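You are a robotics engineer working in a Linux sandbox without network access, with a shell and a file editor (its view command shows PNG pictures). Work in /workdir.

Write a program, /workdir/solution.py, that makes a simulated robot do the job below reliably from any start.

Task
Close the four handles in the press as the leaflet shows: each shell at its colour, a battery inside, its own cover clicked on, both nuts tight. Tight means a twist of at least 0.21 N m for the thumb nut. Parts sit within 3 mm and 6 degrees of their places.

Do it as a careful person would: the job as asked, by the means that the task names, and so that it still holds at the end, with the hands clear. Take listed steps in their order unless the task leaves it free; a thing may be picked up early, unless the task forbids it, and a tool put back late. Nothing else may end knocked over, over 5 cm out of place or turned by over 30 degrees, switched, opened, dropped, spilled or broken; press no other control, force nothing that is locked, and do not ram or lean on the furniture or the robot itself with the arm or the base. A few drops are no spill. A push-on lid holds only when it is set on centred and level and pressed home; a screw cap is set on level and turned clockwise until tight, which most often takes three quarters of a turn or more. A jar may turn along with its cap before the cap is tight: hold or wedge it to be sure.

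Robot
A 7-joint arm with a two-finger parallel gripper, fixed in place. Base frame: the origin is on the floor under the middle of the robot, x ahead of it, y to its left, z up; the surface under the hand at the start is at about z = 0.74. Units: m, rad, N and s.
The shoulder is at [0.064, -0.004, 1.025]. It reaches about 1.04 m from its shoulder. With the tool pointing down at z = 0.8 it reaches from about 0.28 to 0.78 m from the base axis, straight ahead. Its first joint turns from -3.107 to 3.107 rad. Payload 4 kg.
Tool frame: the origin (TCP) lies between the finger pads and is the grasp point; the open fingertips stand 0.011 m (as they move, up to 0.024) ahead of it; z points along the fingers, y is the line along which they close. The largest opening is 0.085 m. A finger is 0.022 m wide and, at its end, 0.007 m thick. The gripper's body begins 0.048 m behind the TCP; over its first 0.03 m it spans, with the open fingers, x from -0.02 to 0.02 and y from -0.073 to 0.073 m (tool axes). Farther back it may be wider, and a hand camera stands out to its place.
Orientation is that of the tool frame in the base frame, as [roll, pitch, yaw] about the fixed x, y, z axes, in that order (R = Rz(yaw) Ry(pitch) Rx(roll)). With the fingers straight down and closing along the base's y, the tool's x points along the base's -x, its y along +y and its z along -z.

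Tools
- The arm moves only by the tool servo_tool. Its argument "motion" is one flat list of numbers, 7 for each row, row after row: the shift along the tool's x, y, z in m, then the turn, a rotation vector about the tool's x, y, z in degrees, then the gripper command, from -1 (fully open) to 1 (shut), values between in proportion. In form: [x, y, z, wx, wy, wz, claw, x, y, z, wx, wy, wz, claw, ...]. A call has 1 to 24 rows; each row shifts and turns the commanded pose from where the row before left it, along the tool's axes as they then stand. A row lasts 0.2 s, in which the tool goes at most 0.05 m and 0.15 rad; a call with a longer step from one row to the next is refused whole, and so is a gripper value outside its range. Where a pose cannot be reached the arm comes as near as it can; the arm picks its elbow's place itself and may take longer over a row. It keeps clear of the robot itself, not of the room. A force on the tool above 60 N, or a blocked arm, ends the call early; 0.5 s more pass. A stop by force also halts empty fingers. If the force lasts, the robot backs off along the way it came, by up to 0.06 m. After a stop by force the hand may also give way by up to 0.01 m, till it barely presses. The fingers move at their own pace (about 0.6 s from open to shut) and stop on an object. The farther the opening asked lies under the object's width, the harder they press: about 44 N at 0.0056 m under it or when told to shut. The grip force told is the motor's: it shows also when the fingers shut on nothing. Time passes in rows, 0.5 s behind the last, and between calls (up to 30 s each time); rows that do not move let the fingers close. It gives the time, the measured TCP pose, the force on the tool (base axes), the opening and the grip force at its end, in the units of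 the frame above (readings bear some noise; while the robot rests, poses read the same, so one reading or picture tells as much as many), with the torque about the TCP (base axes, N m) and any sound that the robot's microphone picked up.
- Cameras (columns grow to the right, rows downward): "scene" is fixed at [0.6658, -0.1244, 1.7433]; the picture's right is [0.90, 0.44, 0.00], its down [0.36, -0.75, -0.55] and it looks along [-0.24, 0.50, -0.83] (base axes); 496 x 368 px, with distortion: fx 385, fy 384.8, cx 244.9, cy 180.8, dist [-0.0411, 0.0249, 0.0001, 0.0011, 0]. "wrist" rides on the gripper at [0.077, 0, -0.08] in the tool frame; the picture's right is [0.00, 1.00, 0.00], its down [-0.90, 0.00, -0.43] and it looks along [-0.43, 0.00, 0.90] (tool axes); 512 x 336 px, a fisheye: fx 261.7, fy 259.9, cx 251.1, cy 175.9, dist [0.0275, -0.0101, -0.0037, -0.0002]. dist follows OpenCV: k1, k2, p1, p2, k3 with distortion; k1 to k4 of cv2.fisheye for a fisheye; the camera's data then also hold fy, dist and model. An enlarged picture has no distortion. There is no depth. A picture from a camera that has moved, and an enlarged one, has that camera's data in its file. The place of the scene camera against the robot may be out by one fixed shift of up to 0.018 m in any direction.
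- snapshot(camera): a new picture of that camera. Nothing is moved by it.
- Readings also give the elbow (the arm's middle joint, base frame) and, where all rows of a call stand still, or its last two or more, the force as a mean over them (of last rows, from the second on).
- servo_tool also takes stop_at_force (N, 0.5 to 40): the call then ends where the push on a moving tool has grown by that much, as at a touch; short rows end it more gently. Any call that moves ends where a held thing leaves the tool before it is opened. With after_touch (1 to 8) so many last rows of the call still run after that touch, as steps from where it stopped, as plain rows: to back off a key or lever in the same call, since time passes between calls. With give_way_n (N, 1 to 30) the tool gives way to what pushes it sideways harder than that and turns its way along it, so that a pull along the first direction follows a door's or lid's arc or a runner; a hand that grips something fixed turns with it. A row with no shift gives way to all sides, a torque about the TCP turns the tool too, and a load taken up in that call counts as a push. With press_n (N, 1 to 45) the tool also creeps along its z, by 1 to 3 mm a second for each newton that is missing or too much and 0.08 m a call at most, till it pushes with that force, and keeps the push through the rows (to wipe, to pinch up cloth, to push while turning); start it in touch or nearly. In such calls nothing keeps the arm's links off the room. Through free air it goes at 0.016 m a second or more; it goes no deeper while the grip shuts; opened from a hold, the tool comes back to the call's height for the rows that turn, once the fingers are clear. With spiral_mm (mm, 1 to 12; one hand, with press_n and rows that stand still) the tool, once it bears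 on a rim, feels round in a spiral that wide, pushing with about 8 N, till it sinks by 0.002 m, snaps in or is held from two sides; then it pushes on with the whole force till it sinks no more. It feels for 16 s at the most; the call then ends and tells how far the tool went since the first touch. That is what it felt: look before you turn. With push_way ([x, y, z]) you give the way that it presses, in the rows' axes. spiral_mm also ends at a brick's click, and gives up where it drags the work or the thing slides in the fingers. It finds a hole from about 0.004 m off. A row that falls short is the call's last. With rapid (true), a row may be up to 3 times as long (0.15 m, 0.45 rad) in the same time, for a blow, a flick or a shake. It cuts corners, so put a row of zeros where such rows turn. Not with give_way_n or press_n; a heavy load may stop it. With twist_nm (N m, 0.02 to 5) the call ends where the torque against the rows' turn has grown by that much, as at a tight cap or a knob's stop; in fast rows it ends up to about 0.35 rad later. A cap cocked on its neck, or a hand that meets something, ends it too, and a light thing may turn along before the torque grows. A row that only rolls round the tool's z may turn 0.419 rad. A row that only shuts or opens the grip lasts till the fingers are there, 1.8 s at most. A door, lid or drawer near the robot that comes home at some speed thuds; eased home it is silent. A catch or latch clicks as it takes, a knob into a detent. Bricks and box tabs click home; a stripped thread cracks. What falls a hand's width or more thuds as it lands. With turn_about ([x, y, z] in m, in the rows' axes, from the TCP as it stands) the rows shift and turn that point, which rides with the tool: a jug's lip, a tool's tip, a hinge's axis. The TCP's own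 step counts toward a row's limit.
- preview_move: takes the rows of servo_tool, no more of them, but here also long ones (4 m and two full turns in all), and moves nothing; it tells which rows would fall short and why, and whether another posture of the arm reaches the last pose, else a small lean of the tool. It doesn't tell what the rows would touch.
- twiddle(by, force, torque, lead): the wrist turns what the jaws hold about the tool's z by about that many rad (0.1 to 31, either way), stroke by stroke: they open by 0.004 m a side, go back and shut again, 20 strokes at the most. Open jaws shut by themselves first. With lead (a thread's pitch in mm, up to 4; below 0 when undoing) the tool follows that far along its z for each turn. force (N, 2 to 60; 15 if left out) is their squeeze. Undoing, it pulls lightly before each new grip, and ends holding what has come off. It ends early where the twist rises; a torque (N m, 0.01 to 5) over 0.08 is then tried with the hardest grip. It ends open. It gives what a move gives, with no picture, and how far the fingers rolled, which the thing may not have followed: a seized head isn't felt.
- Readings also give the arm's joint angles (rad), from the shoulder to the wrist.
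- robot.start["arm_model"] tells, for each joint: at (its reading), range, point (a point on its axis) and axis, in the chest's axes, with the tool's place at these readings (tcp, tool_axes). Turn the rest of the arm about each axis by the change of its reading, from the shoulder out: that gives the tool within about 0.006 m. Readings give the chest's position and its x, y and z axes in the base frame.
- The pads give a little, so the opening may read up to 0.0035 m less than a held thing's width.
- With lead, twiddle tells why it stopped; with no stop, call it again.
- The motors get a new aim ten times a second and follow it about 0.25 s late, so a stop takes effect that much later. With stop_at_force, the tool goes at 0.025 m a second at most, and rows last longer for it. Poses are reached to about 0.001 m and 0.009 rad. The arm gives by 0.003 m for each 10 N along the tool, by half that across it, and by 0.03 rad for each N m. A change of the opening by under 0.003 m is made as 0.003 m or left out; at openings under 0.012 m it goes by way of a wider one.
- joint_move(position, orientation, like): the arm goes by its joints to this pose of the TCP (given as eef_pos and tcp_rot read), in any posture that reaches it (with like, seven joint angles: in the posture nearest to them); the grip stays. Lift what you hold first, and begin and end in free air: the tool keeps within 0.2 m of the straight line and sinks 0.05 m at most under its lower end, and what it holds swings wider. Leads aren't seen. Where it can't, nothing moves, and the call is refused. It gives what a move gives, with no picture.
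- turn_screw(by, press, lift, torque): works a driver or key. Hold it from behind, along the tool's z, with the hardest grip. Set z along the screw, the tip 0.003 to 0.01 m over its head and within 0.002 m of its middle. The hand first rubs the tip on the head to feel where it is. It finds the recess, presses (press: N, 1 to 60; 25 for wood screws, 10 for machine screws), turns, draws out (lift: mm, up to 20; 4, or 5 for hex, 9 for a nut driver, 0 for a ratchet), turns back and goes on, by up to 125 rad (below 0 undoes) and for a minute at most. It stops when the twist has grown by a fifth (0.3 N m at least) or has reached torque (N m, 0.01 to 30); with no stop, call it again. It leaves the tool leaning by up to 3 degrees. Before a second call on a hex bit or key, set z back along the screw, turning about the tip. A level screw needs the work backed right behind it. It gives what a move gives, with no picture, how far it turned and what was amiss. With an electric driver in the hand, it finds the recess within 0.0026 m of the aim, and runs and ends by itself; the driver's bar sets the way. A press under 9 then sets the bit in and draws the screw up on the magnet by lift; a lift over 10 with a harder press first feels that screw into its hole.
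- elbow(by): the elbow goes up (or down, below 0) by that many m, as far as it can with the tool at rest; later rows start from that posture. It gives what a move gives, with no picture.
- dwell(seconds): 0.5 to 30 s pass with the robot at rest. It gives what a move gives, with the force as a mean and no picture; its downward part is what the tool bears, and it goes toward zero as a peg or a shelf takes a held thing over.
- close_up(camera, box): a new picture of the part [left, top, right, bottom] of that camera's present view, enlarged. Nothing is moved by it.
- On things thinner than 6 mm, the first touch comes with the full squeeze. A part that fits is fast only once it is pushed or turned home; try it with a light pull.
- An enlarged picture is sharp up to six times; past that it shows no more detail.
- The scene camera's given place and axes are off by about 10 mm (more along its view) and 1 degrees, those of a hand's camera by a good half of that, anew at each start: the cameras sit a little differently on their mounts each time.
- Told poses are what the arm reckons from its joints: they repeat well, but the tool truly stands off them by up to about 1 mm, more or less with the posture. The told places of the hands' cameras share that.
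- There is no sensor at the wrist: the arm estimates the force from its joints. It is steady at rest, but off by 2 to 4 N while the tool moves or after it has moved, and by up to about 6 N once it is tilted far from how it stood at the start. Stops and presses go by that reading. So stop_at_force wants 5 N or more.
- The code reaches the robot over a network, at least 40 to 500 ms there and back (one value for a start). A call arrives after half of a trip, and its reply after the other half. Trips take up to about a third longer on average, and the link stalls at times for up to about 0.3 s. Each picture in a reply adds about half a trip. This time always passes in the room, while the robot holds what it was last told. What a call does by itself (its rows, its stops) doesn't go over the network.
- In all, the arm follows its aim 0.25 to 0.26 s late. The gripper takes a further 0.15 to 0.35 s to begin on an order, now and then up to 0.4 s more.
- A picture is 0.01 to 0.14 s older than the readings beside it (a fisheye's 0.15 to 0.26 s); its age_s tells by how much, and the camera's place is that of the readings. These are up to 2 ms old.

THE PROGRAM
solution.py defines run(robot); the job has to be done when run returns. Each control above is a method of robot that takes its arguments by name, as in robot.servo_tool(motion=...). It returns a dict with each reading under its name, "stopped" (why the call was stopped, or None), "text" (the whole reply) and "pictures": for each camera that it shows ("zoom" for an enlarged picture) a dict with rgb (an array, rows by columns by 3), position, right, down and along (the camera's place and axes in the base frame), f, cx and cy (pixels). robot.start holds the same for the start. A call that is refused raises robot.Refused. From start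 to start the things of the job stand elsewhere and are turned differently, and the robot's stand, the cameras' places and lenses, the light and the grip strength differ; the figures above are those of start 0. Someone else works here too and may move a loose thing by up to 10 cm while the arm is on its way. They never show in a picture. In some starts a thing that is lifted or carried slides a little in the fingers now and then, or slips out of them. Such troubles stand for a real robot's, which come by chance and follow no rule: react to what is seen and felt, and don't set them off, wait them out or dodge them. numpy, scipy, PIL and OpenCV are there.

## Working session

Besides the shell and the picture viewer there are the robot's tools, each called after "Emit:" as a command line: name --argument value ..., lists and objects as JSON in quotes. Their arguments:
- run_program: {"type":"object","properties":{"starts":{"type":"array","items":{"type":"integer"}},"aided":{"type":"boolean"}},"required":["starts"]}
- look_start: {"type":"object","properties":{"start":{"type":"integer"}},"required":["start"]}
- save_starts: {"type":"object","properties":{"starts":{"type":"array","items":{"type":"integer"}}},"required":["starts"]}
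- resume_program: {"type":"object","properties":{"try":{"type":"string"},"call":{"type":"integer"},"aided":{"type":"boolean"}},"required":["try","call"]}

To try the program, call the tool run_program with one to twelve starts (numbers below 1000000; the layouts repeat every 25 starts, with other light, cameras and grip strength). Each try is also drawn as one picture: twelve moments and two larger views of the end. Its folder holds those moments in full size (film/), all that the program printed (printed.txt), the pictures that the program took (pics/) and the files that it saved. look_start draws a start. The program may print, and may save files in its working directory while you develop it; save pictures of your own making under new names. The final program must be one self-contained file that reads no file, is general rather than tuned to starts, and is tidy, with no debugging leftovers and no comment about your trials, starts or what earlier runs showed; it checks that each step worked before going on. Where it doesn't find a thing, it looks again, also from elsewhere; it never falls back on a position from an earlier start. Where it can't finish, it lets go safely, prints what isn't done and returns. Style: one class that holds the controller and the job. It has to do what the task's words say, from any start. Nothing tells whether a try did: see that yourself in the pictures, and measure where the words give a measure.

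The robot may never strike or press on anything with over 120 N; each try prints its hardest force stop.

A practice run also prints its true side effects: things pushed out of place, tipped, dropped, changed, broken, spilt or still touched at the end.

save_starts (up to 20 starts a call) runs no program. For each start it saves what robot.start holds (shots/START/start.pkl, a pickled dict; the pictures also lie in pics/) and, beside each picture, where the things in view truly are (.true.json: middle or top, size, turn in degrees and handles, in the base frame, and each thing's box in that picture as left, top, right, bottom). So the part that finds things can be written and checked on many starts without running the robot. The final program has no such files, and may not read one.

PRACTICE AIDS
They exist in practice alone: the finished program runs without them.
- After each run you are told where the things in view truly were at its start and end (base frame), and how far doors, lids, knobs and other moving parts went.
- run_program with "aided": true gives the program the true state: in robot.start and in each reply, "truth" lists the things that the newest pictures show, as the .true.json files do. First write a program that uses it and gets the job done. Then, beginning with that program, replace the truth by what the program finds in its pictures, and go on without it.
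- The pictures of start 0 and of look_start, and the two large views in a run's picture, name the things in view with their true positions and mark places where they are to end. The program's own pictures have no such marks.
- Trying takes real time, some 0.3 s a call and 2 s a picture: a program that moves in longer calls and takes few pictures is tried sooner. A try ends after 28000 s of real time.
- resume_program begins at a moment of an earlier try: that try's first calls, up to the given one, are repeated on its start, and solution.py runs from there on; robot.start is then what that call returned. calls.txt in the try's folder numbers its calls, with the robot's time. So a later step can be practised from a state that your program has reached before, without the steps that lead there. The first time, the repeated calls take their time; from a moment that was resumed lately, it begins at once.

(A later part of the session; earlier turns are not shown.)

```bash
cd /workdir && sed -n 401,810p src/g_job.py
```

```text
            held = ways.tools[k] @ thing.in_hand
            corners = body(kind, held)
            edge = pose(*corners[corners[:, 2] < corners[:, 2].min() + 1].mean(0))
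            lying = raised(edge @ turning(held[:3, :3] @ ways.faces[k], [0, 0, 1]) @ inv(edge) @ held, -ways.drops[k])
            spots = grid @ pose(*-(lying @ middle(kind))[:2, 3])
            foot = np.vstack([moved(T, skin(kind)) for T in (held, lying)]) * [1, 1, 0] + [0, 0, 1]
            tools, later = spots @ ways.tools[k], spots @ pose(*lying[:2, 3], rz=heading(lying)) @ again.pose
            costs = (norm(spots[:, :2, 3] - thing.pose[:2, 3], axis=1) / 200 + norm(spots[:, :2, 3] - self.press[:2, 3], axis=1) / 300
                     + twist_cost(self.arm, tools) + twist_cost(self.arm, later))
            order = np.argsort(costs)
            order = order[(workable(self.arm, tools) & workable(self.arm, raised(later, 25)))[order]]
            for margin, overhang in ((30, -25), (20, 0), (12, 0), (8, 10), (5, 20), (3, 30))[2 * (ways.topples[k] < 5):]:
                ground = height_map(self.press, self.obstacles(), margin)
                hand = height_map(self.press, self.obstacles(), min(margin, 12))
                for n in order[headroom(ground, spots[order], foot[::2]) > 0]:
                    if (self.on_table(body(kind, spots[n] @ lying), overhang)
                            and hand_clears(hand, raised(tools[n], 3), hold, hold.width + LET_GO)
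                            and hand_clears(hand, later[n], again, again.opening)):
                        return Item(tool=tools[n], lying=spots[n] @ lying, drop=ways.drops[k], gentle=ways.costs[k] < 3.5)
        return None

    # ------------------------------------------------------------ taking and putting

    def raise_elbow(self):
        """Brings the elbow back up if it has drifted to the side."""
        if abs(self.state['joint angles'][2]) > 0.4:
            self.state = self.robot.elbow(by=0.3)
            self.servo(rest=1)
            self.settle()

    def look_closely(self, plan):
        """Looks at a thing from over its hold. Tells whether it still lies there."""
        thing = plan.thing
        self.opening = max(plan.hold.opening, 56)
        toward_hole = pose(HOLE_IN_SIGHT if thing.kind == 'bar' else 0)
        if self.travel(self.over(thing.pose @ plan.hold.pose @ toward_hole)):
            return False
        self.raise_elbow()
        view = self.look()
        self.observe(view)
        fit = follow(view, thing)
        if (thing.state != 'loose' or fit.share < 0.8 * KINDS[thing.kind].share
                or thing.kind == 'bar' and not colour_of(view, 'bar', fit.pose)):
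            self.forget(thing)
            self.look_round(thing.pose)
            return False
        thing.pose = raised(fit.pose, max(self.press[2, 3] - PLATE_HEIGHT - fit.pose[2, 3], 0))
        return True

    def take(self, plan):
        """Grips and lifts a thing. Tells whether it is held."""
        thing, hold = plan.thing, plan.hold
        T = raised(thing.pose @ hold.pose, -1.5 * hold.scrapes)
        bite = body(thing.kind, thing.pose)[:, 2].max() - moved(T, hand_outline(hold.width))[:, 2].min()
        ready = thing.pose @ raised(hold.pose, 20) if hold.width < 5 else backed(T, min(bite + 8, 45))
        start = self.over(pose(*(ready - T)[:2, 3]) @ T)
        if norm(vector(inv(self.aim) @ start)) > 12:
            self.travel(start)
        if abs(self.opening - hold.opening) > 8:
            self.set_fingers(hold.opening)
        self.opening = hold.opening
        self.tried.append(T)
        self.straight(ready, rest=1)
        self.straight(T, stop_at_force=12)
        if self.tool()[2, 3] < T[2, 3] + (5 if thing.tumbled else 3):
            self.set_fingers(max(hold.width - 8, 0) if thing.kind == 'cover' else 0)
            got = as_gripped(thing.kind, hold, self.width())
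            if got:
                x, _, z = (inv(T) @ self.tool())[:3, 3]
                thing.state, thing.hold, thing.in_hand, self.held = 'held', got, pose(-x, 0, -z) @ inv(got.pose), thing
                if not (thing.tumbled and self.straight(raised(T, 15), stop_at_force=20)):
                    self.straight(self.over(T, 35), shift=20)
                    return self.holding()
                self.held = None
            self.set_fingers(hold.opening)
        self.straight(ready)
        self.straight(start, rest=1)
        self.settle()
        self.lose_sight(thing, thing.pose)
        return False

    def lose_sight(self, thing, near, misfit=False):
        """Notes that a thing has to be looked for. A misfit was found not to sit in its place."""
        self.forget(thing)
        self.lost = Item(kind=thing.kind, colour=thing.colour, pose=near, misfit=misfit)

    def holding(self):
        """Whether the thing is still in the fingers. If not, the hand gets clear."""
        if self.held and (abs(self.width() - self.held.hold.width) > 4 or 'left' in (self.state['stopped'] or '')):
            self.lose_sight(self.held, self.aim)
            self.held = None
            self.set_fingers(min(round(self.width()) + 10, FULLY_OPEN))
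            self.straight(self.over(self.aim, 20))
        return self.held is not None

    def measure_in_hand(self, view):
        """Measures how the held thing sits in the fingers. Tells whether it was made out."""
        thing, pivot = self.held, self.held.hold.pose @ pose(z=fingertip(self.held.hold.width) - 6)
        shape, T = close_shape(thing.kind), view.tool @ thing.in_hand
        free = np.array({'bar': (0, 1, 0, 1, 0, 1), 'nut': (1, 1, 1, 1, 1, 0)}.get(thing.kind, (1,) * 6))
        spread = free * [3, 0.5, 2, 0.7, 3, 0.7]
        fits = [fine_fit([view], shape, T, spread, reaches=(6, 4, 3), pivot=pivot)]
        if fits[0].share < 0.95:
            for wide in (1, 2.5):
                start = rough_fit([view], shape, T, wide * free * [6, 0.4, 4, 0, 8, 0.4], (6, 3, 1.5), 3000, pivot)
                fits.append(fine_fit([view], shape, start, spread, reaches=(6, 4, 3), pivot=pivot))
        fit = max(fits, key=lambda fit: fit.share)
        if fit.share > 0.55:
            thing.in_hand = inv(view.tool) @ fit.pose
        return fit.share > 0.55

    def press_shift(self, view):
        """How far the press seems shifted from this posture, as a pose to put before what is known of it."""
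        near = [body(t.kind, view.tool @ t.in_hand if t.state == 'held' else t.pose, 1) for t in self.things]
        fit = fine_fit([without(view, near)], PRESS, self.press, [0.7, 0.7, 0.5, 0, 0, 0.15], reaches=(5, 3, 2.5))
        return fit.pose @ inv(self.press) if fit.share > 0.6 and apart(fit.pose, self.press) < 1.1 else np.eye(4)

    def look_at_place(self, kind, goal):
        around = moved(level(goal), lattice(-45, 45, -45, 45, 0, 0, 45))
        return self.look(np.vstack([around] + ([body(kind, self.tool() @ self.held.in_hand)] if self.held else [])
                                   + [body(kind, goal)]))

    def release(self, T, gap=8):
        """Opens the fingers on the held thing, which is then at T, and lifts the hand clear."""
        thing, self.held = self.held, None
        thing.state, thing.pose, thing.tumbled, thing.blur = 'loose', T, False, np.inf
        self.set_fingers(thing.hold.width + gap)
        if abs(self.aim[2, 1]) > 0.2:
            self.straight(backed(self.aim, 45), shift=10)
        self.straight(self.over(self.aim, 45), rest=2, shift=25)
        self.settle()

    def set_aside(self, doubtful):
        """Sets the held thing down on the table, the right way up if that can be."""
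        thing = self.held
        if thing.hold.hinge is None:
            self.measure_in_hand(self.look(body(thing.kind, self.tool() @ thing.in_hand)))
        spot = self.free_spot(thing) or Item(tool=thing.pose @ inv(thing.in_hand), lying=thing.pose, drop=0, gentle=False)
        self.travel(self.over(spot.tool, 30))
        if self.holding():
            self.straight(raised(spot.tool, 20), shift=CARRY_SHIFT)
            self.straight(raised(spot.tool, max(-4, -spot.drop - 2.5)), stop_at_force=7)
        if self.holding():
            self.release(spot.lying, LET_GO)
            if doubtful or not spot.gentle or thing.hold.hinge is not None:
                self.lose_sight(thing, spot.lying)

    def touch(self, T):
        """Sets the shut fingertips down on something, with the tool at about T."""
        self.set_fingers(0)
        self.straight(raised(T, 10))
        self.straight(raised(T, -4), stop_at_force=7)

    def rise(self, height):
        self.aim = self.tool()
        self.straight(raised(self.aim, height), rest=2, shift=25)
        self.settle()

    def slide(self, T, shift):
        """Draws a thing along under the fingertips."""
        self.touch(T)
        push = dict(press_n=8, push_way=(-T[2, :3]).tolist())
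        self.servo(rest=3, **push)
        steps = np.linspace(0, 1, int(norm(shift) / 8) + 2)[1:]
        self.servo(pose(*np.outer(shift, steps)) @ self.aim, rest=2, **push)
        self.rise(45)

    def pull(self, T, shift):
        """Draws a thing along between the fingers."""
        opening = self.opening
        self.straight(raised(T, 20))
        if not self.straight(T, stop_at_force=10):
            self.set_fingers(0)
            self.straight(pose(*shift, 3) @ T, stop_at_force=25)
            self.set_fingers(opening)
        self.rise(45)

    def drag_out(self, thing):
        """Draws a thing that gives no hold to where it does. Tells whether there was a way."""
        way = self.way_out(thing)
        if way:
            self.opening = way.opening
            self.travel(self.over(way.tool))
            (self.pull if way.opening else self.slide)(way.tool, way.shift)
            self.lose_sight(thing, pose(*way.shift) @ thing.pose)
        return way is not None

    def insert(self, goal):
        """Brings the held thing into its place, feeling for the bottom. Tells whether it got there."""
        thing = self.held
        kind = thing.kind
        entry, slack = {'shell': (38, 2.5), 'battery': (18, 2.5), 'cover': (12, 4.5), 'bar': (25, 3), 'nut': (4, 2.5)}[kind]
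        for nudge in (0,) if kind == 'bar' else (0, 0, 0.8, -0.8):
            self.travel(self.over(release_pose(kind, goal, inv(thing.in_hand)), entry + 8))
            if not self.holding():
                return False
            view = self.look_at_place(kind, goal)
            if not self.measure_in_hand(view):
                return False
            hold = Item(pose=inv(thing.in_hand), width=thing.hold.width)
            T = release_pose(kind, self.press_shift(view) @ goal @ pose(nudge), hold.pose)
            posts = height_map(self.press, press_bodies(self.press), 0)
            if self.twisted() or not reachable(self.arm, T, 0.15) or not hand_clears(posts, raised(T, 1.5), hold, hold.width + 6):
                return False
            start = self.aim
            self.straight(raised(T, entry), rest=2, shift=15)
            if not self.holding():
                return False
            self.straight(raised(T, 0 if kind == 'battery' else -3), stop_at_force=7 if kind == 'nut' else 11)
            for _ in range(3):
                if kind == 'bar' and self.tool()[2, 3] > T[2, 3] + slack:
                    self.servo(rest=3, press_n=10, spiral_mm=4)
            if not self.holding():
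                return False
            if self.tool()[2, 3] < T[2, 3] + slack and (kind != 'nut' or self.start_thread()):
                return True
            self.straight(raised(self.aim, start[2, 3] - self.aim[2, 3]), rest=1, shift=20)
            self.settle()
        return False

    def start_thread(self):
        """Turns the held nut onto its stud. Tells whether it then withstands a light pull."""
        self.servo(self.aim @ pose(rz=np.linspace(0, 100, 8)[1:]), rest=1, press_n=5)
        self.aim = seated = self.tool()
        self.servo([raised(seated, 4.5)], rest=2)
        caught = self.tool()[2, 3] < seated[2, 3] + 2.2
        if caught:
            self.servo([raised(seated, 1)], rest=1)
        return caught

    def inspect(self, kind, goal):
        """Where a thing that should be at the goal is seen, as the press is known. None if it isn't seen."""
        view = self.look_at_place(kind, goal)
        shift, shape = self.press_shift(view), close_shape(kind)
        spread = np.array({'bar': (0, 1, 1.5, 0, 1, 0.5), 'nut': (0.15, 0.15, 1.5, 0, 0, 0)}.get(kind, (1.5, 1, 1.5, 1, 2, 1.5)))
        fits = [fine_fit([view], shape, shift @ goal, spread, reaches=(6, 4, 3))]
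        for height, wide in ((0, np.array([3, 2, 0, 0, 0, 2])), (6, 5)):
            if max(fit.share for fit in fits) < (0.95 if kind in ('battery', 'nut') else 0.8):
                start = rough_fit([view], shape, raised(shift @ goal, height), wide * spread, (6, 3, 1.5), 4000)
                fits.append(fine_fit([view], shape, start, 2 * spread, reaches=(6, 4, 3)))
        fit = max(fits, key=lambda fit: fit.share)
        return inv(shift) @ fit.pose if fit.share > 0.55 else None

    def sits(self, thing, goal):
        """Whether the thing is seen to sit in its place. Notes where it is."""
        T = self.inspect(thing.kind, goal)
        if T is None:
            return False
        thing.pose = T
        play, height, turn = {'battery': (5, 2.5, 6), 'cover': (2.8, 4, 6), 'bar': (2.8, 4, 1.3)}.get(thing.kind, (2.8, 2.5, 6))
        return (apart(T, goal) < play and -8 < T[2, 3] - goal[2, 3] < height and slant(T) < 4
                and abs(wrap(heading(T) - heading(goal))) < turn)

    # ------------------------------------------------------------ the steps of the leaflet

    def centre(self, battery, goal):
        """Draws a battery to the middle of its pocket with the fingertips. Tells whether it lies there."""
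        for _ in range(3):
            if apart(battery.pose, goal) > 1.6:
                self.slide(tips_on(raised(battery.pose, 24), heading(self.press)), 1.1 * (goal - battery.pose)[:2, 3])
                self.set_fingers(48)
                if not self.sits(battery, goal):
                    return False
        return True

    def click(self, goal):
        """Presses a cover home with the fingertips. Tells whether it clicked."""
        self.touch(tips_on(goal @ pose(-8, 0, 6), heading(self.press)))
        for force in (18, 30, 45):
            if not self.snaps:
                self.servo(rest=8, press_n=force)
        self.rise(60)
        return self.snaps > 0

    def turn_nut(self):
        """Turns the nut between the fingers for a minute at most and lifts the hand. Tells whether it grew tight."""
        self.state = self.robot.twiddle(by=31, force=15, torque=NUT_TORQUE, lead=1.25)
        tight = 'torque' in (self.state['stopped'] or '')
        self.opening = 48
        self.rise(45)
        roll = np.degrees(self.state['joint angles'][6])
        self.servo(self.aim @ pose(rz=np.linspace(0, roll, 24)[1:]), rest=1)
        self.raise_elbow()
        return tight

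    def tighten(self, nut, goal):
        """Screws a nut that stands on its stud down. Tells whether it is tight and seen to bear on the bar."""
        hold, tight = grasps('nut')[0], False
        tools = alike('nut', goal) @ hold.pose
        T = tools[twist_cost(self.arm, tools).argmin()]
        for _ in range(8):
            self.opening = hold.opening
            self.travel(self.over(T, 50))
            seen = self.inspect('nut', goal)
            if seen is None or apart(seen, goal) > 3:
                return False
            nut.pose = seen
            if tight and seen[2, 3] < goal[2, 3] + 1.5:
                return True
            self.straight(raised(T, 30))
            self.straight(raised(T, max(nut.pose[2, 3] - goal[2, 3], 0) + 1), stop_at_force=12)
            tight = self.turn_nut()
        raise RuntimeError('a nut would not screw down')

    def finish(self, thing, place, goal):
        """Checks a thing that has been put in its place and makes it fast there."""
        if thing.kind == 'nut':
            done = self.tighten(thing, raised(goal, NUT_ON_BAR - NUT_ON_TIP))
        else:
            done = self.sits(thing, goal)
        if done and thing.kind == 'battery':
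            done = self.centre(thing, goal)
        if done and thing.kind == 'cover':
            done = self.click(goal)
        if done and thing.kind == 'shell':
            place.nest.shell = goal @ pose(*np.clip((inv(goal) @ thing.pose)[:2, 3], -0.7, 0.7))
        if done:
            thing.state = 'placed'
        else:
            self.lose_sight(thing, goal, misfit=True)

    def fit_one(self, plan):
        """Takes one thing to its place, or to a spot from which it can be."""
        thing = plan.thing
        if not thing.tumbled:
            if not self.look_closely(plan):
                return
            plan = self.plan(thing)
        self.snaps, self.misses = 0, self.misses + 1
        if plan.cost == np.inf or not self.take(plan):
            return
        self.misses = 0
        if plan.goal is not None and self.insert(plan.goal):
            if thing.kind == 'nut':
                thing.state, thing.pose, self.held = 'loose', plan.goal, None
                self.turn_nut()
            else:
                self.release(plan.goal)
            self.finish(thing, plan.place, plan.goal)
        elif self.held:
            self.set_aside(doubtful=plan.goal is not None)

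    def recover(self):
        """Looks for the thing that was lost and tells whether it was found. If it has fallen into its place, it stays there."""
        lost, self.lost = self.lost, None
        thing = self.hunt(lost)
        place = thing and not lost.misfit and self.place_for(thing)
        if place:
            goal = min(alike(thing.kind, place.pose), key=lambda T: norm(vector(inv(T) @ thing.pose)[3:]))
            off = vector(inv(goal) @ thing.pose)
            if norm(off[:2]) < 10 and -12 < off[2] < 7 and norm(off[3:]) < 20:
                tools = alike(thing.kind, goal) @ grasps(thing.kind)[0].pose
                self.opening = 56
                self.travel(self.over(tools[twist_cost(self.arm, tools).argmin()]))
                self.finish(thing, place, goal)
        return thing is not None

    def missing(self, kind):
        return KINDS[kind].count - sum(thing.kind == kind and thing.state == 'placed' for thing in self.things)

    def fit_all(self, kind):
        for _ in range(6 * KINDS[kind].count + 24):
            if self.lost:
                self.recover()
            elif not self.missing(kind):
                return
            elif self.search(lambda: self.wanted(kind)):
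                tumbled = [thing for thing in self.wanted(kind) if thing.tumbled]
                plan = min(map(self.plan, tumbled or self.wanted(kind)), key=lambda plan: plan.cost)
                if (plan.cost == np.inf or self.misses > 2) and self.drag_out(plan.thing):
                    self.misses = 0
                elif plan.cost == np.inf:
                    raise RuntimeError(f'no hold was found on a {kind}')
                else:
                    self.fit_one(plan)
            else:
                done = [thing.colour for thing in self.things if thing.kind == kind]
                colour = {'battery': 'black', 'bar': 'red', 'nut': 'black'}.get(kind) or min(HUES, key=done.count)
                self.lost = Item(kind=kind, colour=colour, pose=self.press, misfit=False)
                if not self.recover():
                    raise RuntimeError(f'a {kind} was not found')
        if self.missing(kind):
            raise RuntimeError(f'a {kind} could not be put in its place')

    def run(self):
        try:
            self.survey()
            for kind in KINDS:
                self.fit_all(kind)
            for nut in [thing for thing in self.things if thing.kind == 'nut' and thing.state == 'placed']:
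                if not self.tighten(nut, level(nut.pose)):
                    nut.state = 'loose'
                    raise RuntimeError('a nut was not seen to bear on the bar')
            print('Done: four handles are closed and clamped, and both nuts are tight.')
        except (RuntimeError, self.robot.Refused) as trouble:
            print(f'Stopped, as {trouble}. Not done:', ', '.join(f'{self.missing(kind)} x {kind}' for kind in KINDS if self.missing(kind)))
            if self.held:
                self.set_aside(doubtful=False)
        if self.press is not None:
            self.opening = FULLY_OPEN
            self.travel(self.viewpoint(self.press @ pose(-120), 300))


def run(robot):
    HandlePressJob(robot).run()
```

```bash
cd /workdir && ls runs | tail -15; for s in 125 126 127 128 129 130 131 132 133 134 135 136; do echo "== $s"; my/ev 030_start$s | cut -c1-170 | head -12; tail -30 runs/030_start$s/log.txt | grep -E '^ *[0-9]+ ' | tail -1 | cut -c1-14; done; python3 -m pyflakes --version; python3 -m pycodestyle --version; python3 -m black --version
```

```text
027_start111
028_start111
029_start106
030_start125
030_start126
030_start127
030_start128
030_start129
030_start130
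030_start131
030_start132
030_start133
030_start134
030_start135
030_start136
== 125
19 <green shell [-50.6 279.6 -13.2 0. 0. -10.5]> hold=[-10. 0. 30.7 -0. 0. 0. ] 9 w=44 open=64 goal=True cost=0.1)
24 stopped in row 7: the held thing left the tool; the commanded pose is now the measured one stopped in row 7=the held thing left the tool; the commanded pose is now the
26 < insert False (0.1s)
38 EXAMINE close green shell score=1.36 [-46.3 219.5 -1.5] tilt=1
40 <green shell [-46.4 220.9 -13.3 0. 0. -7.8]> hold=[-10. 0. 34.7 -0. 0. 0. ] 13 w=44 open=64 goal=True cost=0.7)
53 <blue shell [-176.4 279.8 -13.6 0. 0. -133.3]> hold=[-10. -0. 30.7 -0. -0. 180. ] 9 w=44 open=64 goal=False cost=8.0)
58 free_spot (array([-164.7, 248.2, 18.7, 0.2, -0.6, 119.9]), 'lying', array([-160. , 240. , -13.6, 0. , 0. , -60. ]), 'up', np.float64(1.0), 'drop', 0, np.True_) (0.5s)
66 <blue shell [-160. 239.6 -13.1 0. 0. -59.9]> hold=[-10. 0. 40.7 -0. 0. 0. ] 19 w=44 open=64 goal=True cost=4.7)
73 stopped in row 5: the held thing left the tool; the commanded pose is now the measured one stopped in row 5=the held thing left the tool; the commanded pose is now the
75 < insert False (0.7s)
87 EXAMINE close blue shell score=1.45 [8.8 -103.3 36.8] tilt=18
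87 <blue shell tumbled [9.3 -107.3 23.9 -17.4 -2.1 -0.3]> hold=[-10. 0. 40.7 -0. 0. 0. ] 19 w=44 open=64 goal=True cost=4.0)
 400 1211.7 <b
== 126
25 <yellow shell [94.5 371.5 -12.7 0. 0. 17. ]> hold=[-13. 0. 32. -0. -8. -0.] 9 w=44 open=64 goal=True cost=1.0)
40 <green shell [-143.8 257.9 -13.3 0. 0. -122. ]> hold=[-10. 0. 30.7 -0. 0. 0. ] 9 w=44 open=64 goal=True cost=1.8)
53 <pink shell [-3.1 275.3 -13.3 0. 0. -15.6]> hold=[-23. 0. 39.5 -0. -8. -0. ] 16.5 w=44 open=64 goal=True cost=4.1)
68 <blue shell [-83.1 444.9 -13. 0. 0. 120.9]> hold=[-10. 0. 40.7 -0. 0. 0. ] 19 w=44 open=64 goal=True cost=4.5)
82 <black battery [-104.3 -11.9 -13.6 0. 0. 1.7]> hold=[0. 0. 37.5 -0. 0. 0. ] 15 w=38 open=58 goal=True cost=0.0)
95 <black battery [-106.1 71.3 -13.6 0. 0. 7.4]> hold=[0. 0. 37.5 -0. 0. 0. ] 15 w=38 open=58 goal=True cost=0.0)
110 <black battery [-129.9 -138.6 -13.5 0. 0. 76.8]> hold=[-0. -0. 37.5 -0. -0. 180. ] 15 w=38 open=58 goal=True cost=0.6)
125 <black battery [-132.4 152.9 -13.6 0. 0. 108.6]> hold=[0. 0. 37.5 -0. 0. 0. ] 15 w=38 open=58 goal=True cost=0.6)
140 <blue cover [51.7 -232.5 -1.4 0. 0. -2.1]> hold=[-5. 0. 19.7 -0. 0. 0. ] -2 w=44 open=62 goal=True cost=0.3)
158 <yellow cover [-91.5 -227.2 -1.9 0. 0. -2.1]> hold=[-5. 0. 19.7 -0. 0. 0. ] -2 w=44 open=62 goal=True cost=0.3)
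176 <pink cover [-94.3 -303.3 -1.9 0. 0. -2. ]> hold=[-5. 0. 19.7 -0. 0. 0. ] -2 w=44 open=62 goal=True cost=0.3)
194 <green cover [49.5 -308.3 -1.6 0. 0. -2. ]> hold=[-5. 0. 19.7 -0. 0. 0. ] -2 w=44 open=62 goal=True cost=1.0)
 322  992.6 <b
== 127
28 <yellow shell [22.1 372.4 -13.1 0. 0. 109.3]> hold=[-10. 0. 30.7 -0. 0. 0. ] 9 w=44 open=64 goal=True cost=0.4)
43 <green shell [-97.8 249.3 -13.2 0. 0. -95.9]> hold=[-10. 0. 30.7 -0. 0. 0. ] 9 w=44 open=64 goal=True cost=1.3)
58 <pink shell [103.4 199.7 -13.3 0. 0. 84.1]> hold=[-10. 0. 40.7 -0. 0. 0. ] 19 w=44 open=64 goal=True cost=4.3)
74 <blue shell [-185.5 389.1 -13.2 0. 0. -170.8]> hold=[-10. 0. 40.7 -0. 0. 0. ] 19 w=44 open=64 goal=True cost=5.4)
90 <black battery [-172. -420.4 -13.6 0. 0. 146.5]> hold=[-0. -0. 37.5 -0. -0. 180. ] 15 w=38 open=58 goal=True cost=0.0)
103 <black battery [-108.1 74.5 -13.6 0. 0. 54.2]> hold=[0. 0. 37.5 -0. 0. 0. ] 15 w=38 open=58 goal=True cost=0.1)
118 <black battery [-106.1 -117.4 -13.6 0. 0. 89.6]> hold=[-0. -0. 37.5 -0. -0. 180. ] 15 w=38 open=58 goal=True cost=0.4)
139 <black battery [-125.4 -4.4 -13.6 0. 0. 105.6]> hold=[-0. -0. 37.5 -0. -0. 180. ] 15 w=38 open=58 goal=True cost=0.4)
160 <blue cover [53.4 -246. -1.5 0. 0. 1.6]> hold=[-5. 0. 19.7 -0. 0. 0. ] -2 w=44 open=62 goal=True cost=0.3)
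179 <yellow cover [-91.2 -249.8 -1.5 0. 0. 1.5]> hold=[-5. 0. 19.7 -0. 0. 0. ] -2 w=44 open=62 goal=True cost=0.3)
198 <pink cover [-88.8 -325.4 -1.9 0. 0. 1.5]> hold=[-5. 0. 19.7 -0. 0. 0. ] -2 w=44 open=62 goal=True cost=0.4)
218 <green cover [55.6 -322. -1.7 0. 0. 1.6]> hold=[-5. 0. 19.7 -0. 0. 0. ] -2 w=44 open=62 goal=True cost=0.3)
 333 1043.1 <b
== 128
23 <green shell [-113.1 222.5 -13.2 0. 0. -32.6]> hold=[-10. 0. 30.7 -0. 0. 0. ] 9 w=44 open=64 goal=True cost=0.2)
36 <yellow shell [-8.2 362.6 -13.3 0. 0. -37.1]> hold=[-10. 0. 30.7 -0. 0. 0. ] 9 w=44 open=64 goal=True cost=0.3)
52 <blue shell [-174.2 383.3 -13.3 0. 0. 177.9]> hold=[-10. 0. 40.7 -0. 0. 0. ] 19 w=44 open=64 goal=True cost=5.5)
68 <pink shell [25.2 229.7 -13.3 0. 0. -140.7]> hold=[-7. 0. 42. -0. 8. 0.] 19 w=44 open=64 goal=True cost=6.8)
82 <black battery [-221. 253.1 -13.6 0. 0. 1.4]> hold=[0. 0. 37.5 -0. 0. 0. ] 15 w=38 open=58 goal=True cost=0.1)
95 <black battery [-211.8 -247.8 -13.5 0. 0. 100.3]> hold=[-0. -0. 37.5 -0. -0. 180. ] 15 w=38 open=58 goal=True cost=0.1)
110 <black battery [-161.9 40.6 -13.5 0. 0. 74.8]> hold=[0. 0. 37.5 -0. 0. 0. ] 15 w=38 open=58 goal=True cost=0.4)
125 <black battery [-96.7 -74.1 -13.4 0. 0. 93.4]> hold=[-0. -0. 37.5 -0. -0. 180. ] 15 w=38 open=58 goal=True cost=0.4)
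146 <yellow cover [-89.3 -235.6 -1.5 0. 0. -3.7]> hold=[-5. 0. 19.7 -0. 0. 0. ] -2 w=44 open=62 goal=True cost=0.3)
164 <pink cover [-93.8 -310.7 -1.6 0. 0. -3.7]> hold=[-5. 0. 19.7 -0. 0. 0. ] -2 w=44 open=62 goal=True cost=0.3)
183 <blue cover [54.9 -244.4 -1.6 0. 0. -3.7]> hold=[-8. 0. 21. -0. -8. -0.] -2 w=44 open=62 goal=True cost=1.3)
202 <green cover [50. -320.3 -1.7 0. 0. -3.7]> hold=[-8. 0. 21. -0. -8. -0.] -2 w=44 open=62 goal=True cost=1.3)
 341 1083.7 <b
== 129
23 <green shell [-92.9 266.6 -13.1 0. 0. -0. ]> hold=[-10. 0. 30.7 -0. 0. 0. ] 9 w=44 open=64 goal=True cost=0.1)
36 <pink shell [92.5 221.9 -13.1 0. 0. -16.3]> hold=[-23. 0. 39.5 -0. -8. -0. ] 16.5 w=44 open=64 goal=True cost=4.1)
52 <blue shell [-98.7 443.4 -13.3 0. 0. 169.4]> hold=[-10. 0. 40.7 -0. 0. 0. ] 19 w=44 open=64 goal=True cost=5.1)
66 <yellow shell [47.6 352.7 -13.3 0. 0. -136. ]> hold=[-7. -0. 32. 12.6 -0. 179.6] 9 w=44 open=64 goal=False cost=9.0)
71 free_spot (array([35.9, 306.8, 19.9, -0. , -8.4, 119.7]), 'lying', array([40. , 300. , -13.6, -0. , -0. , -60. ]), 'up', np.float64(1.0), 'drop', 0, np.True_) (0.5s)
81 <yellow shell [41. 300.2 -13.4 0. -0. -60.3]> hold=[-10. 0. 30.7 -0. 0. 0. ] 9 w=44 open=64 goal=True cost=0.6)
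94 <black battery [-232.3 252.8 -13.6 0. 0. 60.3]> hold=[0. 0. 37.5 -0. 0. 0. ] 15 w=38 open=58 goal=True cost=0.0)
107 <black battery [117. -5.2 -13.6 0. 0. 45.8]> hold=[0. 0. 37.5 -0. 0. 0. ] 15 w=38 open=58 goal=True cost=0.1)
122 <black battery [-198.1 -408.2 -13.5 0. 0. 90.5]> hold=[-0. -0. 37.5 -0. -0. 180. ] 15 w=38 open=58 goal=True cost=0.2)
135 <black battery [-182. -223.1 -13.6 0. 0. 24.3]> hold=[0. 0. 37.5 -0. 0. 0. ] 15 w=38 open=58 goal=True cost=0.2)
148 <blue cover [77. -231.8 -1.7 0. 0. 1.1]> hold=[-5. 0. 19.7 -0. 0. 0. ] -2 w=44 open=62 goal=True cost=0.3)
166 <yellow cover [-66.7 -234.6 -1.7 0. 0. 1.1]> hold=[-5. 0. 19.7 -0. 0. 0. ] -2 w=44 open=62 goal=True cost=0.3)
 374 1207.0 <r
== 130
21 <green shell [-128.9 212. -13.3 0. 0. -14.6]> hold=[-10. 0. 30.7 -0. 0. 0. ] 9 w=44 open=64 goal=True cost=0.1)
36 <yellow shell [-52.3 372.1 -13.4 0. 0. -102.5]> hold=[-10. 0. 30.7 -0. 0. 0. ] 9 w=44 open=64 goal=True cost=1.4)
49 <blue shell [-159.6 313.7 -13.3 0. 0. 8.6]> hold=[-23. 0. 39.5 -0. -8. -0. ] 16.5 w=44 open=64 goal=True cost=4.0)
63 <pink shell [23.3 237.7 -13.2 0. 0. -62.1]> hold=[-10. 0. 40.7 -0. 0. 0. ] 19 w=44 open=64 goal=True cost=4.5)
67 stopped in row 4: the held thing left the tool; the commanded pose is now the measured one stopped in row 4=the held thing left the tool; the commanded pose is now the
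69 < take False (0.1s)
81 EXAMINE close pink shell score=1.49 [19.8 242.4 0.8] tilt=1
83 <pink shell [19.8 242.2 -13.4 -0. -0. -61.9]> hold=[-23. 0. 39.5 -0. -8. -0. ] 16.5 w=44 open=64 goal=True cost=4.6)
96 <black battery [-124.7 61.7 -13.6 0. 0. -0.7]> hold=[0. 0. 37.5 -0. 0. 0. ] 15 w=38 open=58 goal=True cost=0.0)
109 <black battery [-115.2 -156.1 -13.6 0. 0. -16.3]> hold=[0. 0. 37.5 -0. 0. 0. ] 15 w=38 open=58 goal=True cost=0.0)
122 <black battery [-134.1 142.2 -13.6 0. 0. 2. ]> hold=[0. 0. 37.5 -0. 0. 0. ] 15 w=38 open=58 goal=True cost=0.0)
135 <black battery [-136.5 -40.9 -13.6 0. 0. -28.2]> hold=[0. 0. 37.5 -0. 0. 0. ] 15 w=38 open=58 goal=True cost=0.0)
 323 1015.9 <p
== 131
17 <yellow shell [50.7 364.3 -13.6 0. 0. -27.5]> hold=[-10. 0. 30.7 -0. 0. 0. ] 9 w=44 open=64 goal=True cost=0.3)
32 <green shell [-131.4 149.3 -13.5 0. 0. 128.7]> hold=[-10. 0. 30.7 -0. 0. 0. ] 9 w=44 open=64 goal=True cost=1.0)
45 <blue shell [-161. 359.1 -13.4 0. 0. 15.3]> hold=[-23. 0. 39.5 -0. -8. -0. ] 16.5 w=44 open=64 goal=True cost=4.0)
59 <pink shell [8.3 213.1 -13.3 0. 0. -10.7]> hold=[-23. 0. 39.5 -0. -8. -0. ] 16.5 w=44 open=64 goal=True cost=4.7)
72 <black battery [-133.2 32.5 -13.6 0. 0. 12.8]> hold=[0. 0. 37.5 -0. 0. 0. ] 15 w=38 open=58 goal=True cost=0.0)
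87 <black battery [-125.3 -166.3 -13.5 0. 0. 98.7]> hold=[-0. -0. 37.5 -0. -0. 180. ] 15 w=38 open=58 goal=True cost=0.2)
102 <black battery [-81.4 463.2 -13.5 0. 0. 115.8]> hold=[0. 0. 37.5 -0. 0. 0. ] 15 w=38 open=58 goal=True cost=0.4)
115 <black battery [-112.5 -62.5 -13.6 0. 0. 65.9]> hold=[0. 0. 37.5 -0. 0. 0. ] 15 w=38 open=58 goal=True cost=0.5)
130 <blue cover [16.5 -252.7 -1.8 0. 0. 4.3]> hold=[-5. 0. 19.7 -0. 0. 0. ] -2 w=44 open=62 goal=True cost=0.3)
149 <green cover [22.3 -328.5 -1.9 0. 0. 4.4]> hold=[-5. 0. 19.7 -0. 0. 0. ] -2 w=44 open=62 goal=True cost=0.4)
168 <yellow cover [-127.1 -263.4 -1.5 0. 0. 4.3]> hold=[-5. 0. 19.7 -0. 0. 0. ] -2 w=44 open=62 goal=True cost=0.4)
186 <pink cover [-121.2 -339.4 -1.6 0. 0. 4.3]> hold=[-5. 0. 19.7 -0. 0. 0. ] -2 w=44 open=62 goal=True cost=0.4)
 329  985.6 <r
== 132
19 <green shell [-93.8 224.1 -13.4 0. 0. -63. ]> hold=[-10. 0. 30.7 -0. 0. 0. ] 9 w=44 open=64 goal=True cost=0.8)
32 <blue shell [-139.6 334.1 -13.4 0. 0. 13.4]> hold=[-23. 0. 39.5 -0. -8. -0. ] 16.5 w=44 open=64 goal=True cost=4.1)
49 <pink shell [44.3 212.9 -13.5 0. 0. 173.1]> hold=[-23. 0. 39.5 -0. -8. -0. ] 16.5 w=44 open=64 goal=True cost=5.6)
65 <yellow shell [87.6 384.2 -13.5 0. 0. 159.6]> hold=[0.8 -0. 33.3 46.6 -0. 173.9] 9 w=44 open=64 goal=False cost=12.2)
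70 free_spot (array([59.7, 299.3, 19.8, -0.3, -30.9, 119.9]), 'lying', array([60. , 300. , -13.6, -0. , -0. , -60. ]), 'up', np.float64(1.0), 'drop', 0, np.True_) (0.3s)
71 stopped in row 17: the held thing left the tool; the commanded pose is now the measured one stopped in row 17=the held thing left the tool; the commanded pose is now t
85 EXAMINE close yellow shell score=1.69 [63.4 317.3 1.1] tilt=1
88 <yellow shell [63.3 316.2 -13.6 0. -0. -101.1]> hold=[-7. 0. 32. -0. 8. 0.] 9 w=44 open=64 goal=True cost=2.4)
101 <black battery [-115.2 -134. -13.5 0. 0. 17.5]> hold=[0. 0. 37.5 -0. 0. 0. ] 15 w=38 open=58 goal=True cost=0.0)
114 <black battery [-235.8 -254. -13.5 0. 0. 2.8]> hold=[0. 0. 37.5 -0. 0. 0. ] 15 w=38 open=58 goal=True cost=0.1)
135 <black battery [-132.8 127.6 -13.5 0. 0. 0.7]> hold=[0. 0. 37.5 -0. 0. 0. ] 15 w=38 open=58 goal=True cost=0.1)
148 <black battery [-120.4 1.4 -13.4 0. 0. 122.9]> hold=[-0. -0. 37.5 -0. -0. 180. ] 15 w=38 open=58 goal=True cost=0.4)
 335 1003.9 <y
== 133
17 <green shell [-86.9 221.5 -13.2 0. 0. 65.3]> hold=[-10. 0. 34.7 -0. 0. 0. ] 13 w=44 open=64 goal=True cost=0.8)
30 <blue shell [-158.8 332.3 -13.2 0. 0. 1.3]> hold=[-10. 0. 40.7 -0. 0. 0. ] 19 w=44 open=64 goal=True cost=4.1)
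44 <pink shell [24.2 291.1 -13.2 0. 0. 89.5]> hold=[-10. 0. 40.7 -0. 0. 0. ] 19 w=44 open=64 goal=True cost=4.3)
59 <yellow shell [100.6 397.3 -13.2 0. 0. 100.2]> hold=[-51.8 4.6 41.1 -11.8 -11.8 -89.4] 15 w=1.5 open=14 goal=False cost=14.9)
66 free_spot (array([54.8, 289.2, 28.7, 0.1, -14.9, -0.1]), 'lying', array([60. , 340. , -13.6, -0. , 0. , 90. ]), 'up', np.float64(1.0), 'drop', 0, np.True_) (0.5s)
73 <yellow shell [59. 342. -13.3 -0. 0. 90.2]> hold=[-10. 0. 30.7 -0. 0. 0. ] 9 w=44 open=64 goal=True cost=0.3)
86 <black battery [-107. 108.9 -13.6 0. 0. 10.6]> hold=[0. 0. 37.5 -0. 0. 0. ] 15 w=38 open=58 goal=True cost=0.0)
99 <black battery [-106. 23.8 -13.6 0. 0. -11.2]> hold=[0. 0. 37.5 -0. 0. 0. ] 15 w=38 open=58 goal=True cost=0.0)
128 <black battery [-113.9 -63.8 -13.6 0. 0. 55.9]> hold=[0. 0. 37.5 -0. 0. 0. ] 15 w=38 open=58 goal=True cost=0.3)
143 <black battery [-87.6 -410.1 -13.6 0. 0. 55. ]> hold=[-0. -0. 37.5 -0. -0. 180. ] 15 w=38 open=58 goal=True cost=0.6)
149 < take False (0.0s)
161 EXAMINE close black battery score=1.55 [-171.2 -401.5 -2.3] tilt=3
 363 1210.1 <b
== 134
23 <green shell [-122.7 245.2 -13.3 0. 0. 62.1]> hold=[-10. 0. 30.7 -0. 0. 0. ] 9 w=44 open=64 goal=True cost=0.0)
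29 < take False (0.1s)
41 EXAMINE close green shell score=1.34 [-194.5 202.6 -2.1] tilt=2
43 <green shell [-194.2 202. -13.3 0. 0. 56.7]> hold=[-10. 0. 30.7 -0. 0. 0. ] 9 w=44 open=64 goal=True cost=0.0)
56 <blue shell [-59.2 369.9 -13.3 0. 0. -17. ]> hold=[-23. 0. 39.5 -0. -8. -0. ] 16.5 w=44 open=64 goal=True cost=4.3)
61 stopped in row 7: the held thing left the tool; the commanded pose is now the measured one stopped in row 7=the held thing left the tool; the commanded pose is now the
63 < insert False (0.1s)
75 EXAMINE close blue shell score=1.47 [-56.9 293.6 0.6] tilt=1
77 <blue shell [-57.2 293.9 -13.4 -0. -0. -9.2]> hold=[-23. 0. 39.5 -0. -8. -0. ] 16.5 w=44 open=64 goal=True cost=4.2)
93 <pink shell [-9.5 212.5 -13.4 0. 0. -179.6]> hold=[-23. 0. 39.5 -0. -8. -0. ] 16.5 w=44 open=64 goal=True cost=9.2)
109 <yellow shell [161.1 326.1 -13.1 0. 0. 159.7]> hold=[17.6 -0. 32. 70.3 -0. 165.7] 9 w=44 open=64 goal=False cost=15.1)
114 free_spot (array([27.9, 272.2, 19.5, 0.7, -45.7, -45.7]), 'lying', array([40. , 260. , -13.6, 0. , -0. , 135. ]), 'up', np.float64(1.0), 'drop', 0, np.True_) (0.2s)
 402 1195.5 <b
== 135
27 <green shell [-116.5 228.3 -13.1 0. 0. -140.5]> hold=[-7. 0. 32. -0. 8. 0.] 9 w=44 open=64 goal=True cost=2.9)
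40 <pink shell [40.1 245.1 -13.4 0. 0. 3.1]> hold=[-23. 0. 39.5 -0. -8. -0. ] 16.5 w=44 open=64 goal=True cost=3.9)
55 <blue shell [-171.3 398.8 -13.3 0. 0. 69.5]> hold=[-23. 0. 39.5 -0. -8. -0. ] 16.5 w=44 open=64 goal=True cost=4.0)
71 <yellow shell [144.4 291.6 -13.2 0. 0. -105.1]> hold=[3.4 -0. 32.9 58.6 -0. 170.2] 9 w=44 open=64 goal=False cost=13.3)
77 free_spot (array([40.7, 255.1, 20.2, -0.1, -39.4, 105.2]), 'lying', array([40. , 260. , -13.6, 0. , -0. , -75. ]), 'up', np.float64(1.0), 'drop', 0, np.True_) (0.3s)
85 <yellow shell [39.5 259.5 -13.4 0. -0. -74.8]> hold=[-10. 0. 30.7 -0. 0. 0. ] 9 w=44 open=64 goal=True cost=0.7)
98 <black battery [-119.2 2.2 -13.6 0. 0. 31.3]> hold=[0. 0. 37.5 -0. 0. 0. ] 15 w=38 open=58 goal=True cost=0.1)
119 <black battery [-131.1 104.3 -13.6 0. 0. -30.7]> hold=[0. 0. 37.5 -0. 0. 0. ] 15 w=38 open=58 goal=True cost=0.1)
132 <black battery [-127.8 -130.7 -13.6 0. 0. 36.7]> hold=[0. 0. 37.5 -0. 0. 0. ] 15 w=38 open=58 goal=True cost=0.2)
145 <black battery [-54.1 387. -13.6 0. 0. -32.1]> hold=[0. 0. 37.5 -0. 0. 0. ] 15 w=38 open=58 goal=True cost=0.3)
159 <blue cover [18.4 -252. -1.7 0. 0. 0. ]> hold=[-5. 0. 19.7 -0. 0. 0. ] -2 w=44 open=62 goal=True cost=1.0)
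178 <yellow cover [-126. -252. -1.8 0. 0. -0.1]> hold=[-5. 0. 19.7 -0. 0. 0. ] -2 w=44 open=62 goal=True cost=0.3)
 345 1210.0 <b
== 136
19 <yellow shell [24.4 349.8 -13.3 0. 0. -13. ]> hold=[-10. 0. 30.7 -0. 0. 0. ] 9 w=44 open=64 goal=True cost=0.2)
32 <blue shell [-142.9 447.2 -13.1 0. 0. 64.5]> hold=[-23. 0. 39.5 -0. -8. -0. ] 16.5 w=44 open=64 goal=True cost=4.0)
49 <pink shell [64.1 240.6 -12.9 0. 0. 165.3]> hold=[-10. 0. 40.7 -0. 0. 0. ] 19 w=44 open=64 goal=True cost=5.6)
63 <green shell [-155.8 275.8 -13.3 0. 0. -147.9]> hold=[-10. -0. 30.7 -0. -0. 180. ] 9 w=44 open=64 goal=False cost=8.0)
69 < take False (0.1s)
81 EXAMINE close green shell score=1.32 [-112.4 276.6 -0.5] tilt=4
83 <green shell [-110.9 276.2 -13.3 -0. 0. -140.7]> hold=[-10. -0. 30.7 -0. -0. 180. ] 9 w=44 open=64 goal=False cost=8.0)
88 free_spot (array([-104.6, 268.9, 18. , 0.2, -0.6, 119.7]), 'lying', array([-100. , 260. , -13.6, 0. , -0. , -60. ]), 'up', np.float64(1.0), 'drop', 0, np.True_) (0.4s)
96 <green shell [-99.6 260.3 -13. 0. -0. -60.4]> hold=[-10. 0. 30.7 -0. 0. 0. ] 9 w=44 open=64 goal=True cost=0.6)
109 <black battery [-138.1 30.2 -13.6 0. 0. 8.6]> hold=[0. 0. 37.5 -0. 0. 0. ] 15 w=38 open=58 goal=True cost=0.0)
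130 <black battery [-136.4 104. -13.6 0. 0. 12.5]> hold=[0. 0. 37.5 -0. 0. 0. ] 15 w=38 open=58 goal=True cost=0.0)
143 <black battery [-118. -171.7 -13.6 0. 0. -42.8]> hold=[0. 0. 37.5 -0. 0. 0. ] 15 w=38 open=58 goal=True cost=0.0)
 349 1032.0 <g
python3.13: No module named pyflakes
python3.13: No module named pycodestyle
python3.13: No module named black
```

```bash
cd /workdir && cat src/*.py | awk '{l=length($0); if (l>120) a++; if (l>125) b++; if (l>130) c++} END {print a,b,c}'; awk 'length($0)>120 {print FILENAME":"FNR": "length($0)}' src/*.py | tr '\n' ' '; cat my/ed.py
```

```text
48 26 13
src/b_models.py:30: 123 src/b_models.py:124: 134 src/c_arm.py:23: 128 src/c_arm.py:110: 126 src/d_vision.py:132: 124 src/d_vision.py:179: 122 src/e_finding.py:31: 122 src/e_finding.py:116: 122 src/e_finding.py:127: 125 src/e_strays.py:7: 139 src/e_strays.py:11: 121 src/e_strays.py:84: 123 src/e_strays.py:118: 132 src/e_strays.py:160: 122 src/e_strays.py:165: 123 src/f_grasps.py:6: 142 src/f_grasps.py:14: 126 src/f_grasps.py:27: 125 src/f_grasps.py:32: 124 src/f_grasps.py:39: 122 src/f_grasps.py:42: 135 src/f_grasps.py:71: 121 src/f_grasps.py:94: 134 src/f_grasps.py:102: 136 src/f_grasps.py:112: 130 src/g_job.py:66: 124 src/g_job.py:77: 129 src/g_job.py:87: 126 src/g_job.py:147: 136 src/g_job.py:198: 134 src/g_job.py:270: 131 src/g_job.py:272: 128 src/g_job.py:276: 130 src/g_job.py:278: 121 src/g_job.py:285: 121 src/g_job.py:286: 122 src/g_job.py:367: 129 src/g_job.py:377: 142 src/g_job.py:408: 134 src/g_job.py:412: 121 src/g_job.py:419: 122 src/g_job.py:538: 122 src/g_job.py:592: 124 src/g_job.py:603: 130 src/g_job.py:635: 129 src/g_job.py:650: 128 src/g_job.py:744: 128 src/g_job.py:796: 139 def edit(f,*pairs):
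    s=open('/workdir/src/'+f).read()
    for a,b in pairs:
        assert s.count(a)==1,(f,a,s.count(a))
        s=s.replace(a,b)
    open('/workdir/src/'+f,'w').write(s)
def between(f,a,b,new):
    s=open('/workdir/src/'+f).read();i=s.index(a);j=s.index(b,i) if b else len(s)
    open('/workdir/src/'+f,'w').write(s[:i]+new+s[j:])
```

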